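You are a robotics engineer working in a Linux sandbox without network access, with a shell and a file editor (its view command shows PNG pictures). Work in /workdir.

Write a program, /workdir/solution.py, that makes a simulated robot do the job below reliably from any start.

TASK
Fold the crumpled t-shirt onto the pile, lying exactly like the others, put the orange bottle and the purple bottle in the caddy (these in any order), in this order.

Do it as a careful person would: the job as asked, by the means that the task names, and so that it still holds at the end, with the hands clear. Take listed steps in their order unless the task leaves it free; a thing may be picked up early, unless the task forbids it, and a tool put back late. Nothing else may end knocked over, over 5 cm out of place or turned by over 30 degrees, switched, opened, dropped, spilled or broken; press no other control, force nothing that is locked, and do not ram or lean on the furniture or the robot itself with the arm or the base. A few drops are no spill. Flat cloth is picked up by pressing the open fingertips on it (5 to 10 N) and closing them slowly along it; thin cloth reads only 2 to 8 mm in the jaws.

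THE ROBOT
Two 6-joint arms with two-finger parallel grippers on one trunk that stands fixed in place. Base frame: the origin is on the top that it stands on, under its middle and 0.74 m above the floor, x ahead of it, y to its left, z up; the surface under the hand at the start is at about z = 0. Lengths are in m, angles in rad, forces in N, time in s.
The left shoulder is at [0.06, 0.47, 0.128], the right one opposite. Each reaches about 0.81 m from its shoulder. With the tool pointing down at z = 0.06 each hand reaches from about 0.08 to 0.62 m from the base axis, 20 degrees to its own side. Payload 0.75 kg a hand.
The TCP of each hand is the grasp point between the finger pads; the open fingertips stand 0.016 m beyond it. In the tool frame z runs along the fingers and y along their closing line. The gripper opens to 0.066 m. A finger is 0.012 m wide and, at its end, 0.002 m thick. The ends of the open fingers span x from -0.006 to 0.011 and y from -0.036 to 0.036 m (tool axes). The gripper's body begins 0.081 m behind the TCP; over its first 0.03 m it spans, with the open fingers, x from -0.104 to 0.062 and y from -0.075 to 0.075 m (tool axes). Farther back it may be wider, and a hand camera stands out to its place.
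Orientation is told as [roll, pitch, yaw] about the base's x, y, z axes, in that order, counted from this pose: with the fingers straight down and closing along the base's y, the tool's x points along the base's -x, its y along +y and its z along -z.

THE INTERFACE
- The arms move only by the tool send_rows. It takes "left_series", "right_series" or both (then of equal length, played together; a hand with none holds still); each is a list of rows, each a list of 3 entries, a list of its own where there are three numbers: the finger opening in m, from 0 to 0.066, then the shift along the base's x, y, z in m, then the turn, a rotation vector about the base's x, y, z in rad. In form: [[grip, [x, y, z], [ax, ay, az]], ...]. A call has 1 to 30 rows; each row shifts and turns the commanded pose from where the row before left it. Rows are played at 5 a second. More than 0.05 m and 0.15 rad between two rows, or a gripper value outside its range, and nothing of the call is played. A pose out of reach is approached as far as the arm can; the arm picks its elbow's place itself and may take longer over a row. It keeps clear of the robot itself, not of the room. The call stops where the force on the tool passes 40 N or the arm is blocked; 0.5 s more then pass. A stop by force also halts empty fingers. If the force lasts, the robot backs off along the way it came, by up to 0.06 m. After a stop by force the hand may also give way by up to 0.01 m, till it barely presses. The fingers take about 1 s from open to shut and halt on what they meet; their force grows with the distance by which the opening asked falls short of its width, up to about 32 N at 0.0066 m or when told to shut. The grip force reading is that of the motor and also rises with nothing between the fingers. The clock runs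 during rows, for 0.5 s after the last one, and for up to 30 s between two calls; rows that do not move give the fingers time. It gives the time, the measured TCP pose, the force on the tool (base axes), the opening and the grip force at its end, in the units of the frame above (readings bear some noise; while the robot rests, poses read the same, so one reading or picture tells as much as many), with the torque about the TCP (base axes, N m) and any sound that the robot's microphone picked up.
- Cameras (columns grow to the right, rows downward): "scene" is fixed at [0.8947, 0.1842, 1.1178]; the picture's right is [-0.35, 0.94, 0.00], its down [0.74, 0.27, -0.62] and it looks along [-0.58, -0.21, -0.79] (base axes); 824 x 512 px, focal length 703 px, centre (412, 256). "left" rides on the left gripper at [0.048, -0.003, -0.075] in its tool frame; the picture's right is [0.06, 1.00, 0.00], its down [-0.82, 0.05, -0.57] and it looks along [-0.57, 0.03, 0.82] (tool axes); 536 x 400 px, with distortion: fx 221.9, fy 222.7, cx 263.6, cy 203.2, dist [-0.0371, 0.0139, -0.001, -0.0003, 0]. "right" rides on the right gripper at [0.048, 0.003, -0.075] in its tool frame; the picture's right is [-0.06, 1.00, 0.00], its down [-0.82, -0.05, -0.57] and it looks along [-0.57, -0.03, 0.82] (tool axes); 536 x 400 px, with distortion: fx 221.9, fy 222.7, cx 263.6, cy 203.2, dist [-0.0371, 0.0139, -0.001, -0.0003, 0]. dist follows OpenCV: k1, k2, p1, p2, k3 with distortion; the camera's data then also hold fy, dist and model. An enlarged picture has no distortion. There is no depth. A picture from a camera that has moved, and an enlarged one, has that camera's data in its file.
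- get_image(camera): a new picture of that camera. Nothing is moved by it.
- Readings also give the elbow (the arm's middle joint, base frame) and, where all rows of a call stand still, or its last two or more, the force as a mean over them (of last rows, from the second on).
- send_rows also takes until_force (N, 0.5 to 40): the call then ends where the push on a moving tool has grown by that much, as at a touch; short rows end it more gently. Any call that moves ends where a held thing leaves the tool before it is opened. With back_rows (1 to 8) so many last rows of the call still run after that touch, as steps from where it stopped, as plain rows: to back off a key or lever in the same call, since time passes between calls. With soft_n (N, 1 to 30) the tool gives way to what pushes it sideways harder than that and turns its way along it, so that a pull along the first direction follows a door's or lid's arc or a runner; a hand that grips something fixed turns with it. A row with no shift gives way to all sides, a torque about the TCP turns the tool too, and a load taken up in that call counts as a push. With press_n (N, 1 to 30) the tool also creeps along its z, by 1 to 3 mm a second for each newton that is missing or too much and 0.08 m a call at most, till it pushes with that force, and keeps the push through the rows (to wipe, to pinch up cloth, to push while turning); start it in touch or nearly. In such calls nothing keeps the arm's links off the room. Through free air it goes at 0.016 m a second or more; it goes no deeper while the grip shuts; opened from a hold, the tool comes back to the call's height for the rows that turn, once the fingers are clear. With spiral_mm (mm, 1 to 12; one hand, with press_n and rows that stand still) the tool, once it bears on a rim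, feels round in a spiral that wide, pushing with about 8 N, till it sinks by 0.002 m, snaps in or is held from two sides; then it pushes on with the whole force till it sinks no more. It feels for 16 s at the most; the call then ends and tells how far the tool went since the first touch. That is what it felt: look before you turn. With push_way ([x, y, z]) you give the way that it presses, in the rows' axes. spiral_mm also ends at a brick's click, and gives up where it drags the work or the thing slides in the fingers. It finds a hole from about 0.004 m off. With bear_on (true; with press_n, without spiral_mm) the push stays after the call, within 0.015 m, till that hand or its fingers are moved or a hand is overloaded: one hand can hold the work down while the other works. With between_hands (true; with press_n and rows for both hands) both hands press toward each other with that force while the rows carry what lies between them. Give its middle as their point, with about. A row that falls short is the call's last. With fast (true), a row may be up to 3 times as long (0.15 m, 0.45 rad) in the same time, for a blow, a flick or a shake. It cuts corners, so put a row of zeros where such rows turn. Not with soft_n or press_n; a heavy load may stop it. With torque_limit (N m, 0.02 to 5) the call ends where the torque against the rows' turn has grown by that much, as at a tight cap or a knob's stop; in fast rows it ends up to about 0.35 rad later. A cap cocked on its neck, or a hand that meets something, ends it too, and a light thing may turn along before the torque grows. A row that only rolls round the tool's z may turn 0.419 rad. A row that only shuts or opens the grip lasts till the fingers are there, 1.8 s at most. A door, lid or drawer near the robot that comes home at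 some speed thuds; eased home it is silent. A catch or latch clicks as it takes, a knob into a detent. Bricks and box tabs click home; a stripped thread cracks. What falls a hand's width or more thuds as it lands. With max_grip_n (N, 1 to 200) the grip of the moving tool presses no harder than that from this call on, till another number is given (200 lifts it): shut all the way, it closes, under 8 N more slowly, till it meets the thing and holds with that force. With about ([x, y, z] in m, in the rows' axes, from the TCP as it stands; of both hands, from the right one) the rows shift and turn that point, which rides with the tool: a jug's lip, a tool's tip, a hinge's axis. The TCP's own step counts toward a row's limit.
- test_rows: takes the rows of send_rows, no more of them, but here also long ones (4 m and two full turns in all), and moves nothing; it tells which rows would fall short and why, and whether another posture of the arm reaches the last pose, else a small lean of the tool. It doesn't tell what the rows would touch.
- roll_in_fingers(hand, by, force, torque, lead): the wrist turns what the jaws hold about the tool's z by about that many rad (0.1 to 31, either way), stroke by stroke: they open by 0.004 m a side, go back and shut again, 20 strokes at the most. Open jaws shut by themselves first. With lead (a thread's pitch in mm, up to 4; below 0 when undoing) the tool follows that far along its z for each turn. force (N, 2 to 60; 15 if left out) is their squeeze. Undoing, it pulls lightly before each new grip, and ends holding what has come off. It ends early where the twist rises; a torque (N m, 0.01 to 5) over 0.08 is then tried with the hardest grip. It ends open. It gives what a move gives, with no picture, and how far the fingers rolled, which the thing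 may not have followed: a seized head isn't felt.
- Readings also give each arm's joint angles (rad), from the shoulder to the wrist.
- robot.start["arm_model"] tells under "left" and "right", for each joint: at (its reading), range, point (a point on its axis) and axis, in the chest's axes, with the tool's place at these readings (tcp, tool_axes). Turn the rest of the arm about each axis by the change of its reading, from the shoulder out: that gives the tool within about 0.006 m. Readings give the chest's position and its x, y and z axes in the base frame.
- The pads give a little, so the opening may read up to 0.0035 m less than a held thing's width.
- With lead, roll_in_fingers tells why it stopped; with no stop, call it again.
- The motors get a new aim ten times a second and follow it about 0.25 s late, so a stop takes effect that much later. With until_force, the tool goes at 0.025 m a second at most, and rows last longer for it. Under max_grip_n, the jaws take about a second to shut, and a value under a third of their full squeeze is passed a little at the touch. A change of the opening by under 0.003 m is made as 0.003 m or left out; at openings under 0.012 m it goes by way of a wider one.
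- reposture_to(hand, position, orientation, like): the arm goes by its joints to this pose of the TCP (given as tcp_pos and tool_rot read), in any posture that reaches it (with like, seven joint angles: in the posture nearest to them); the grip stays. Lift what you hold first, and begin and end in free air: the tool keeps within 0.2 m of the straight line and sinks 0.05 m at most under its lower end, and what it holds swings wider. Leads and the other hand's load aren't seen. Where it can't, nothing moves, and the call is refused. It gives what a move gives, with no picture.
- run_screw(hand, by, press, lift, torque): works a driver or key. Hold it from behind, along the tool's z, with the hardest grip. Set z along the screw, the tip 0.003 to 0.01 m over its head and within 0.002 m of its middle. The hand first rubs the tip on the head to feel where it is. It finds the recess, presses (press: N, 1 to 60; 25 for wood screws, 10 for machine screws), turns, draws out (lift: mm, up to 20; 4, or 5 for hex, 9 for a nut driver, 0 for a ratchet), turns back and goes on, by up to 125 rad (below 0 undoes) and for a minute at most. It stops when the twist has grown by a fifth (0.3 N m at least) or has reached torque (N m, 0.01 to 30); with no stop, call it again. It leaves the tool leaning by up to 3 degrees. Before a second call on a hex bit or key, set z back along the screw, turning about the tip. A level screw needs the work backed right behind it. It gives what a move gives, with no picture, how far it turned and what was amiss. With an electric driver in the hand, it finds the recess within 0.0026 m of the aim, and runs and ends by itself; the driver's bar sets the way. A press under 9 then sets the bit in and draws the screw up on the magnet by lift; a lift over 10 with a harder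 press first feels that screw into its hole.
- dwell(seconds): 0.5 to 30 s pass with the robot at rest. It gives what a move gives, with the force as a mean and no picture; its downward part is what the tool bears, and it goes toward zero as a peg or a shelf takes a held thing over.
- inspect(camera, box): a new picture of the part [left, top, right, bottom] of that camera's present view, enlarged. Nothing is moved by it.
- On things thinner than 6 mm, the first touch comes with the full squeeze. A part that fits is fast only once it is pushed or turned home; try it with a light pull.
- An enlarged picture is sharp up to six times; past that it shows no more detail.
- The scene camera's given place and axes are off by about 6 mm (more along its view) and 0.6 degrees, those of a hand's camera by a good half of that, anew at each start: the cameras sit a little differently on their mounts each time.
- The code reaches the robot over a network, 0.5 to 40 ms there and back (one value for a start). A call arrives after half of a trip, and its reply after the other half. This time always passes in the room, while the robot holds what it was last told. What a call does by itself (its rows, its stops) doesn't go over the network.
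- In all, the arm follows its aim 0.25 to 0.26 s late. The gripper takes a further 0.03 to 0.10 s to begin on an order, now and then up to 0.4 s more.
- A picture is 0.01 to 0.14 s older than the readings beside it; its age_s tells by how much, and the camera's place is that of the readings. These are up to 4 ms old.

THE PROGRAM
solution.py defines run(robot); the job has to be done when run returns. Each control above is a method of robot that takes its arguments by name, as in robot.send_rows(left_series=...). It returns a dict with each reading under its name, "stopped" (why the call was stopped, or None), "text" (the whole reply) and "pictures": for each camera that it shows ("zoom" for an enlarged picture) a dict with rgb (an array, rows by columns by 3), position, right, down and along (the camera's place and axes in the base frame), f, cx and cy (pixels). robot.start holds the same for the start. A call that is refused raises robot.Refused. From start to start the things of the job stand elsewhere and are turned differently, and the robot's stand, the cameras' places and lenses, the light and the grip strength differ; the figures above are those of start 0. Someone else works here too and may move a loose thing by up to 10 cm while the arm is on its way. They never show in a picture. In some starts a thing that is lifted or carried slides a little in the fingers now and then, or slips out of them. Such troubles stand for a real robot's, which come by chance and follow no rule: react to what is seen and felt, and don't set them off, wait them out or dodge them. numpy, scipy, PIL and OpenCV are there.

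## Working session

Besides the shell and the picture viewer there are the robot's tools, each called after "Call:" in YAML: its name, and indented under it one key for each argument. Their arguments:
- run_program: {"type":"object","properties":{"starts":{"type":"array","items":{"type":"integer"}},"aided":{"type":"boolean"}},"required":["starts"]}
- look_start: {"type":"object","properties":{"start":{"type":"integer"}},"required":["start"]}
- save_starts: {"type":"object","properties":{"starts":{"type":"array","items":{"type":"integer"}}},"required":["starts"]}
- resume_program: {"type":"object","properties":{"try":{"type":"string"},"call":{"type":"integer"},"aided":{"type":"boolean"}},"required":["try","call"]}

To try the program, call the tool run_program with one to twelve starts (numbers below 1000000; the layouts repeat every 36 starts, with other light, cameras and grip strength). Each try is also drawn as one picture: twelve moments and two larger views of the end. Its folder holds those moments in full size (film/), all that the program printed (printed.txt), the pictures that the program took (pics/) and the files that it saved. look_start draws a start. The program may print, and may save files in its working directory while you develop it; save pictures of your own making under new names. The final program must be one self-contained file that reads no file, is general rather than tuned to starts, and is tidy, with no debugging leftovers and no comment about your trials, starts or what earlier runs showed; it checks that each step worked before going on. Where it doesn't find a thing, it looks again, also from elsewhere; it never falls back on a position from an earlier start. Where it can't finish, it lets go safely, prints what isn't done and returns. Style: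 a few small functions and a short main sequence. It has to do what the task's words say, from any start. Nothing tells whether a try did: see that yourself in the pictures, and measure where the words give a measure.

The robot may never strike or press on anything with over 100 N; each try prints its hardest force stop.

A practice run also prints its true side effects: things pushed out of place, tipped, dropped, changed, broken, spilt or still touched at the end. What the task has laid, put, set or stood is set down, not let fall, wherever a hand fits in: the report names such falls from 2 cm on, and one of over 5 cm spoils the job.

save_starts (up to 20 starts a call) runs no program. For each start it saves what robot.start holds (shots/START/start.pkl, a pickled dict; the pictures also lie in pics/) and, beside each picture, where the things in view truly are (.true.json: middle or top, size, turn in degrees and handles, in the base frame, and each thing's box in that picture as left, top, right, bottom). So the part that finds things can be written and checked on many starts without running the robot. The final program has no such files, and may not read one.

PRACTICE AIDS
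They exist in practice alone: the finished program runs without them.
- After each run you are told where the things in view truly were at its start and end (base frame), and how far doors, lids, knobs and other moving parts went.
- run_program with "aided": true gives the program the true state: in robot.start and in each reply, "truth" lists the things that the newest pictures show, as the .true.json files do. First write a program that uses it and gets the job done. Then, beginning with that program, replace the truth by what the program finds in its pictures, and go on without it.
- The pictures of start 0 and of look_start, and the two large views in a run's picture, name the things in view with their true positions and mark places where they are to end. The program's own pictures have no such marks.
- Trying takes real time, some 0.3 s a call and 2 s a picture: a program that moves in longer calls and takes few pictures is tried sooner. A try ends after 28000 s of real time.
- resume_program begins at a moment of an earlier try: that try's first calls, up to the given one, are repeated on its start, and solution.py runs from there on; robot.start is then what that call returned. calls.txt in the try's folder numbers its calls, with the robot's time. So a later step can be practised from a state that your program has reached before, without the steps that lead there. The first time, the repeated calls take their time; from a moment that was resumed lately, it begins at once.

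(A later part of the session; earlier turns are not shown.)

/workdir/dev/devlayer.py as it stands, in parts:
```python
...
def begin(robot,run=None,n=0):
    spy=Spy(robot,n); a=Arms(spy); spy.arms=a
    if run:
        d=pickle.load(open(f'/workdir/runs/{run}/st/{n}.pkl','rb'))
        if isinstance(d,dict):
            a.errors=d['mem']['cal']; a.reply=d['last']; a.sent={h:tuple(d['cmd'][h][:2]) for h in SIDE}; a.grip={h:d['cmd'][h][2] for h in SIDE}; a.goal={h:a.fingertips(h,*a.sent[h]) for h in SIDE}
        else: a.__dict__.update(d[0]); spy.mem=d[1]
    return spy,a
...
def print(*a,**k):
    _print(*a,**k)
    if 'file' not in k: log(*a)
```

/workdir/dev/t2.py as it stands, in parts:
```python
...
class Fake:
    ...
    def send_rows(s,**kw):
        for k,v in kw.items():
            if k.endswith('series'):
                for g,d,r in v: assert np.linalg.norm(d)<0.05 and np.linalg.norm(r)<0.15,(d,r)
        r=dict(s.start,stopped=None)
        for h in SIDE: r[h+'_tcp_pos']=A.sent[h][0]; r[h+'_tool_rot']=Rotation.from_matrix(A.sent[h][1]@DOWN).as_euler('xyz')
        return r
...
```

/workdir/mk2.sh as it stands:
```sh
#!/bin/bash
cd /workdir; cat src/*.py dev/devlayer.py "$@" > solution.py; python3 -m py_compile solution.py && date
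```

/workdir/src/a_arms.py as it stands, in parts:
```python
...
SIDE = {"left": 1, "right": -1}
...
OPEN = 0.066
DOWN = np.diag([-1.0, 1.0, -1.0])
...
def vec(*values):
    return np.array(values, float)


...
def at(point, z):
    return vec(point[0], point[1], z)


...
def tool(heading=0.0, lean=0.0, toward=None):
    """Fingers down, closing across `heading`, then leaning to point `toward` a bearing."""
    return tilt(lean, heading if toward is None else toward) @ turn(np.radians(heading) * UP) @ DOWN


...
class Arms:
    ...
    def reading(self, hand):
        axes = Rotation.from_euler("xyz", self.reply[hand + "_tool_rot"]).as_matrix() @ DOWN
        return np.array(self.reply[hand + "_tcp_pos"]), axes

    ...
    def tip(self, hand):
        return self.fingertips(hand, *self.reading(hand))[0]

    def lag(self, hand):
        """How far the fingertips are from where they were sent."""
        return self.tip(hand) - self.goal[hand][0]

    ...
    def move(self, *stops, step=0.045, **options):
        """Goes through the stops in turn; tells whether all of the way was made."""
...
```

View /workdir/view/m.png

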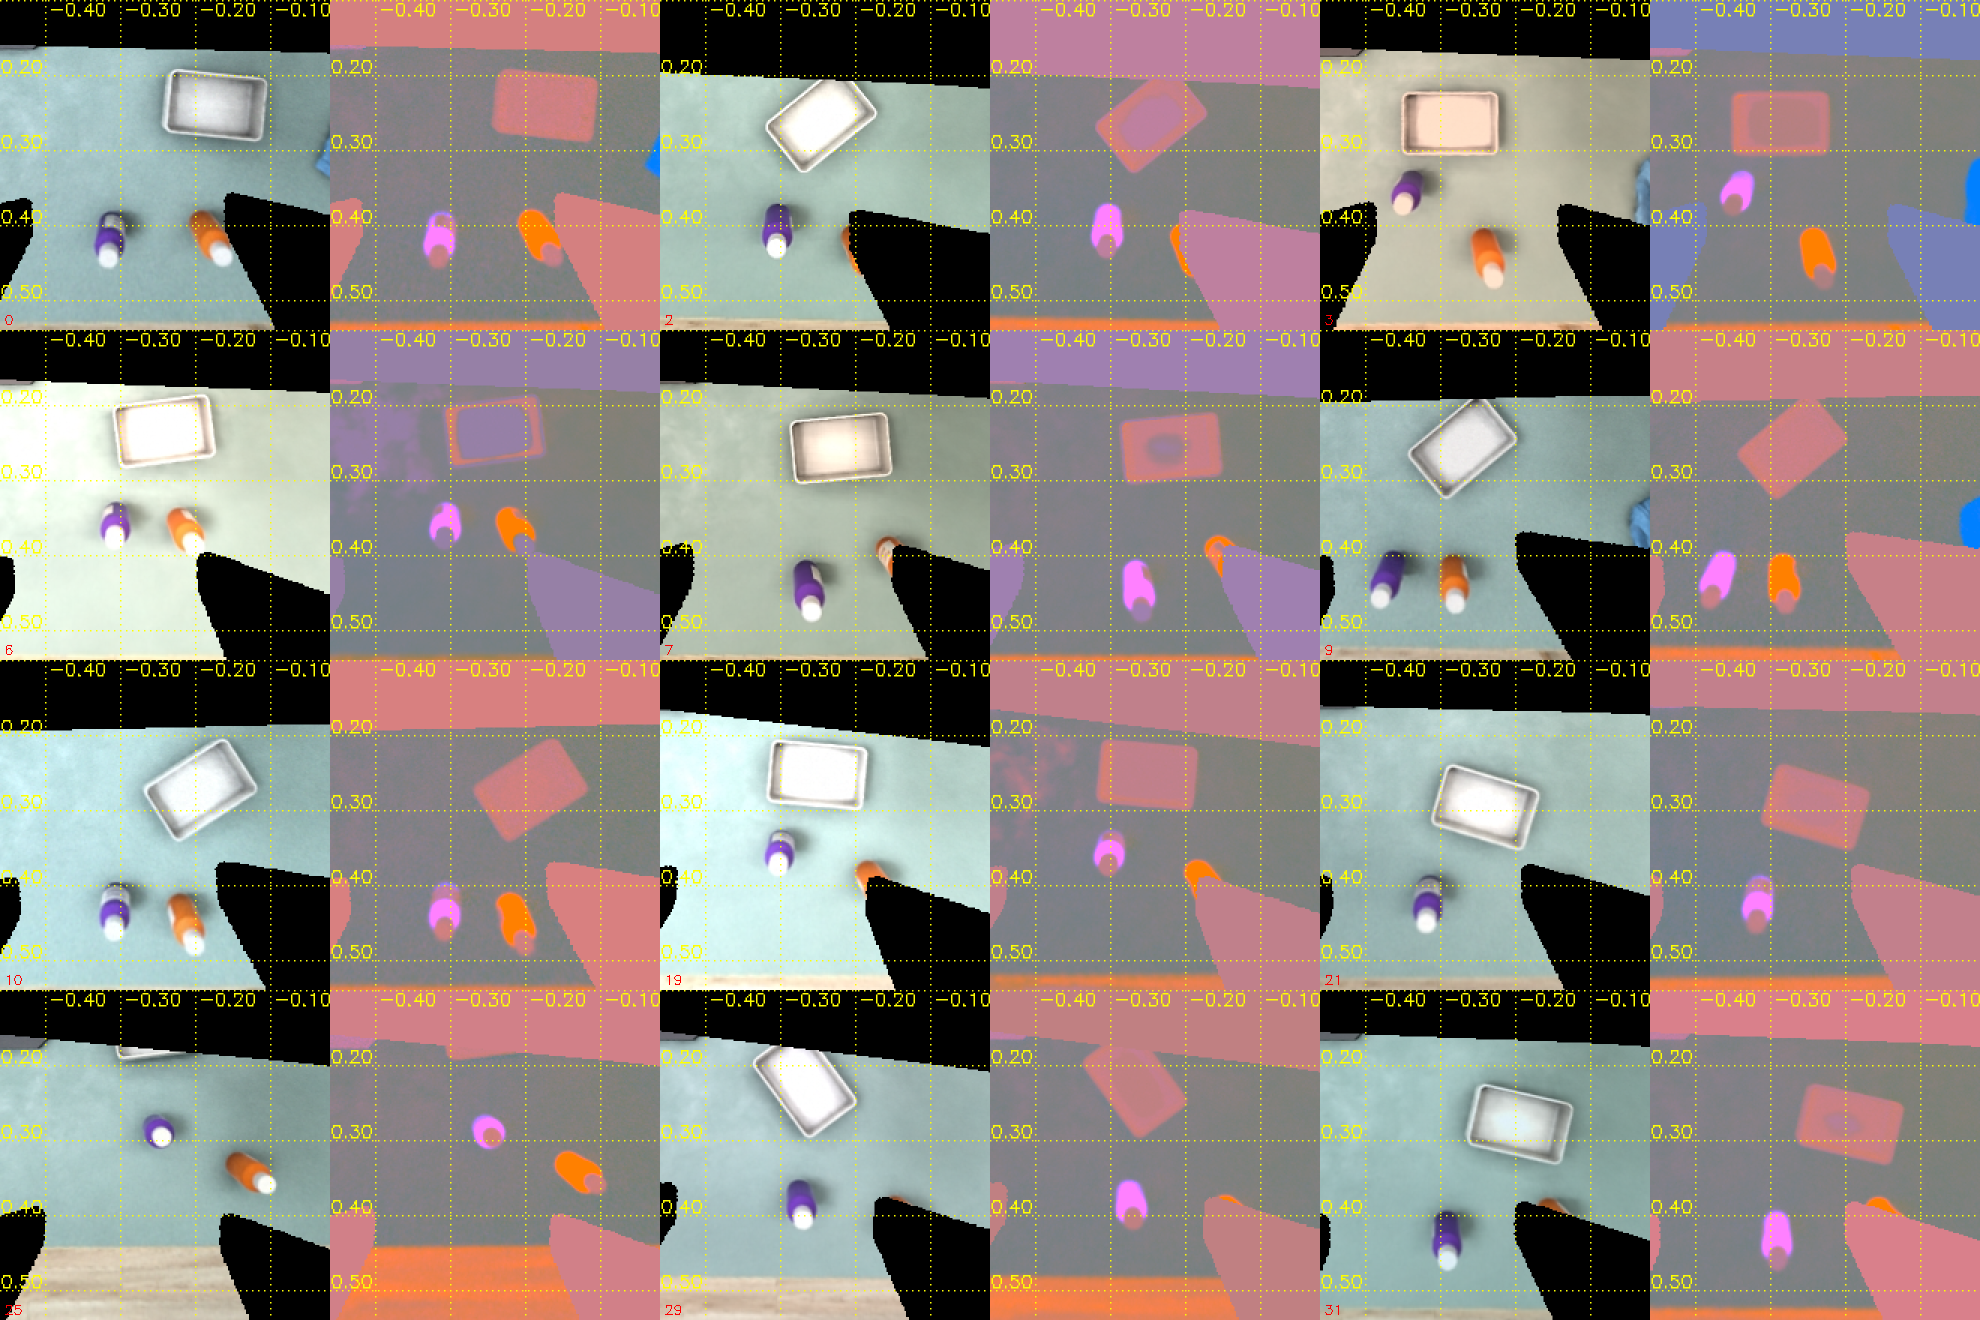

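```bash
cd /workdir && cat > dev/e26.py <<'EOF'
def run(robot):
    spy,arms=begin(robot)
    def probe(tag):
        o=[]
        for z0 in(0.26,0.14):
            arms.move({'right':(vec(0.3,-0.45,z0),tool(0))},{'right':(vec(0.3,-0.45,0.2),)},{'right':()}); o.append((arms.lag('right')*1000).round())
        print('>',tag,*o)
    arms.move({h:(at(arms.tip(h),0.3),None,OPEN) for h in SIDE}); arms.move({'left':(vec(0.3,0.4,0.25),tool(0)),'right':(vec(0.3,-0.45,0.25),tool(0))})
    probe('start')
    arms.move({'right':(vec(0.25,-0.48,0.03),)}); arms.move(*[{'right':()}]*12,press_n=5); print(arms.tip('right'),arms.reply['text'][:900]); probe('press')
    a=arms.goal['right']; r=spy.send_rows(right_series=[[0.066,[0.045,0,0],[0,0,0]]]*10); print({k:v for k,v in r.items() if 'reach' in k},r['stopped']); arms.sent['right']=arms.reading('right'); probe('short')
    p,R=arms.sent['right']; arms.reply=spy.reposture_to(hand='right',position=p.tolist(),orientation=Rotation.from_matrix(R@DOWN).as_euler('xyz').tolist()); print(arms.reply['text'][:400]); probe('repost')
EOF
./mk2.sh dev/e26.py
```

```text
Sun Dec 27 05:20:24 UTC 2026
```

Call:
run_program:
  starts: [7]
  aided: true

```text
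start 7: the program ran to its end; ended at 25 s after 14 calls; force stops 0; side effects: none; picture: runs/031_start7/film.png
truly, at the start (base frame, m): painting t-shirt middle [0.247, 0.173, 0.032], its own corners (two of the hem, then the upper outer ends) [[0.326, 0.173, 0.001], [0.253, 0.169, 0.001], [0.203, 0.275, 0.001], [0.297, 0.093, 0.001]], the middle of its top edge [0.164, 0.2, 0.005], 21% lying open; orange bottle middle [0.402, -0.144, 0.044], turned -3.0 degrees; paint caddy top [0.252, -0.222, 0.004], turned 96.0 degrees; purple bottle middle [0.437, -0.265, 0.044], turned 177.0 degrees; caddy middle [0.252, -0.222, 0.02], turned 96.0 degrees
truly, at the end (base frame, m): painting t-shirt middle [0.247, 0.173, 0.032], its own corners (two of the hem, then the upper outer ends) [[0.326, 0.173, 0.001], [0.253, 0.169, 0.001], [0.203, 0.275, 0.001], [0.297, 0.093, 0.001]], the middle of its top edge [0.164, 0.2, 0.005], 21% lying open; orange bottle middle [0.402, -0.144, 0.044], turned -3.0 degrees; paint caddy top [0.252, -0.222, 0.004], turned 96.0 degrees; purple bottle middle [0.437, -0.265, 0.044], turned 177.0 degrees; folded t-shirt middle [0.339, 0.537, 0.018], turned 99.0 degrees; caddy middle [0.252, -0.222, 0.02], turned 96.0 degrees; shirt board middle [0.345, 0.543, 0.004], turned 99.0 degrees
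> start [-1. -1.  2.] [-2. -1. -3.]
[ 0.248 -0.48   0.02 ] time_s: 10.7
left_tcp_pos: [0.2996, 0.4016, 0.2723]
left_tool_rot: [-0.016, 0.002, 0.002]
left_ft_force: [2.1, -0.5, 0.5]
left_mean force: [2.55, -0.69, 0.88]
left_moment: [-0.05, -0.1, 0.02]
left_gripper_width: 0.066
left_grip_force: 0.0
left_joint angles: [0.265, -0.354, 0.0, 1.785, 0.016, 1.709, 0.269]
left_elbow: [0.0133, 0.4831, 0.43]
right_tcp_pos: [0.2478, -0.4801, 0.036]
right_tool_rot: [0.007, -0.01, 0.002]
right_ft_force: [0.1, -0.1, 2.3]
right_mean force: [0.61, 0.05, 2.3]
right_moment: [-0.01, 0.1, 0.06]
right_gripper_width: 0.066
right_grip_force: 0.0
right_joint angles: [-0.061, -0.332, 0.0, 2.611, 0.01, 0.853, -0.07]
right_elbow: [0.0189, -0.4672, 0.4309]
right joints allow a turn about the tool's z of: [3.142, -2.967]
chest position: [-0.0001, 0.0001, 0.128]
chest axes: [[1.0, 0.0, 0.0], [0.0, 1.0, 0.0], [0.0, 0.0, 1.0]]
> press [ -1.   0. -13.] [ -3.   0. -17.]
{'right hand out of reach, approached as far as the arm can': 'row 7 (row 7: the arm is stretched; short by 0.012 m and 0.0 rad)'} None
> short [2. 2. 3.] [-2.  1. -6.]
time_s: 21.8
left_tcp_pos: [0.2989, 0.4018, 0.2722]
left_tool_rot: [-0.016, 0.002, 0.002]
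left_ft_force: [1.5, 0.0, 0.1]
left_moment: [-0.04, -0.05, -0.02]
left_gripper_width: 0.066
left_grip_force: 0.0
left_joint angles: [0.265, -0.358, 0.0, 1.787, 0.016, 1.71, 0.269]
left_elbow: [0.0133, 0.4831, 0.43]
right_tcp_pos: [0.2978, -0.4501, 0.2113]
right_tool_rot: [-0.004, 0.014, 0.0]
right_ft_force: [
> repost [-1. -1. -1.] [-3. -0. -9.]
```

```bash
cd /workdir && cut -c1-250 runs/031_start7/log.txt | grep "^\["; cat runs/031_start7/calls.txt | cut -c1-200; grep -h "press" runs/*/printed.txt | cut -c1-200 | sort | uniq | head
```

```text
[1] <module>.run t=1.1 w=1 | l [352  44 292] e[ 2 -3 -8] F[ 4 -6  4] g0.066 | r [ 327 -259  300] e[-1  0  0] F[-4 -2 -4] g0.066 
[2] <module>.run t=3.6 w=4 | l [301 400 257] e[1 0 7] F[ 3 -1  2] g0.066 | r [ 301 -450  252] e[1 0 2] F[3 2 4] g0.066 
[3] run.probe t=4.9 w=5 | r [ 299 -451  202] e[-1 -1  2] F[4 0 2] g0.066 
[4] run.probe t=6.4 w=6 | r [ 298 -451  197] e[-2 -1 -3] F[ 0  0 -3] g0.066 
[5] <module>.run t=7.7 w=8 | r [ 248 -479   37] e[-2  1  7] F[1 0 2] g0.066 
[6] <module>.run t=10.7 w=11 | r [ 248 -480   20] e[ -2   0 -10] F[0 0 2] g0.066 
[ 0.248 -0.48   0.02 ] time_s: 10.7
[7] run.probe t=13.0 w=13 | r [ 299 -450  187] e[ -1   0 -13] F[1 0 2] g0.066 
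[8] run.probe t=14.5 w=15 | r [ 297 -450  183] e[ -3   0 -17] F[ 1  0 -2] g0.066 
[9] _run_code.<module> t=16.7 w=17 | r [ 601 -450  184] e[301   0 -16] F[-1  0  1] g0.066 {'right hand out of reach, approached as far as the arm can': 'row 7 (row 7: the arm is stretched; short by 0.012 m and 0.0 rad)'}
[10] run.probe t=19.6 w=20 | r [ 302 -448  203] e[2 2 3] F[4 0 2] g0.066 
[11] run.probe t=21.1 w=21 | r [ 298 -449  194] e[-2  1 -6] F[ 0  0 -4] g0.066 
[13] run.probe t=23.3 w=23 | r [ 299 -451  199] e[-1 -1 -1] F[2 0 2] g0.066 
[14] run.probe t=24.8 w=25 | r [ 297 -450  191] e[-3  0 -9] F[ 1  0 -3] g0.066 
1 1.1 s send_rows
2 3.6 s send_rows
3 4.9 s send_rows
4 6.4 s send_rows
5 7.7 s send_rows
6 10.7 s send_rows
7 13.0 s send_rows
8 14.5 s send_rows
9 16.7 s send_rows
10 19.6 s send_rows
11 21.1 s send_rows
12 21.8 s reposture_to
13 23.3 s send_rows
14 24.8 s send_rows
> press [ -1.   0. -13.] [ -3.   0. -17.]
[30] press t=36.9 w=12 | l [276 192   6] e[0 1 4] F[-1  0  4] g0.0209 | r [269 -17   5] e[-1 -2  3] F[0 0 5] g0.0212 
[30] press t=37.2 w=10 | l [267 190   9] e[ 1 -2  8] F[-3  2 13] g0.0238 | r [259 -16   8] e[-1  0  7] F[-2 -1  9] g0.0241 
[31] press t=36.0 w=11 | l [323 179   5] e[1 0 9] F[-4  3 18] g0.0238 | r [315   0   5] e[-1 -2  3] F[0 1 5] g0.0241 
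```

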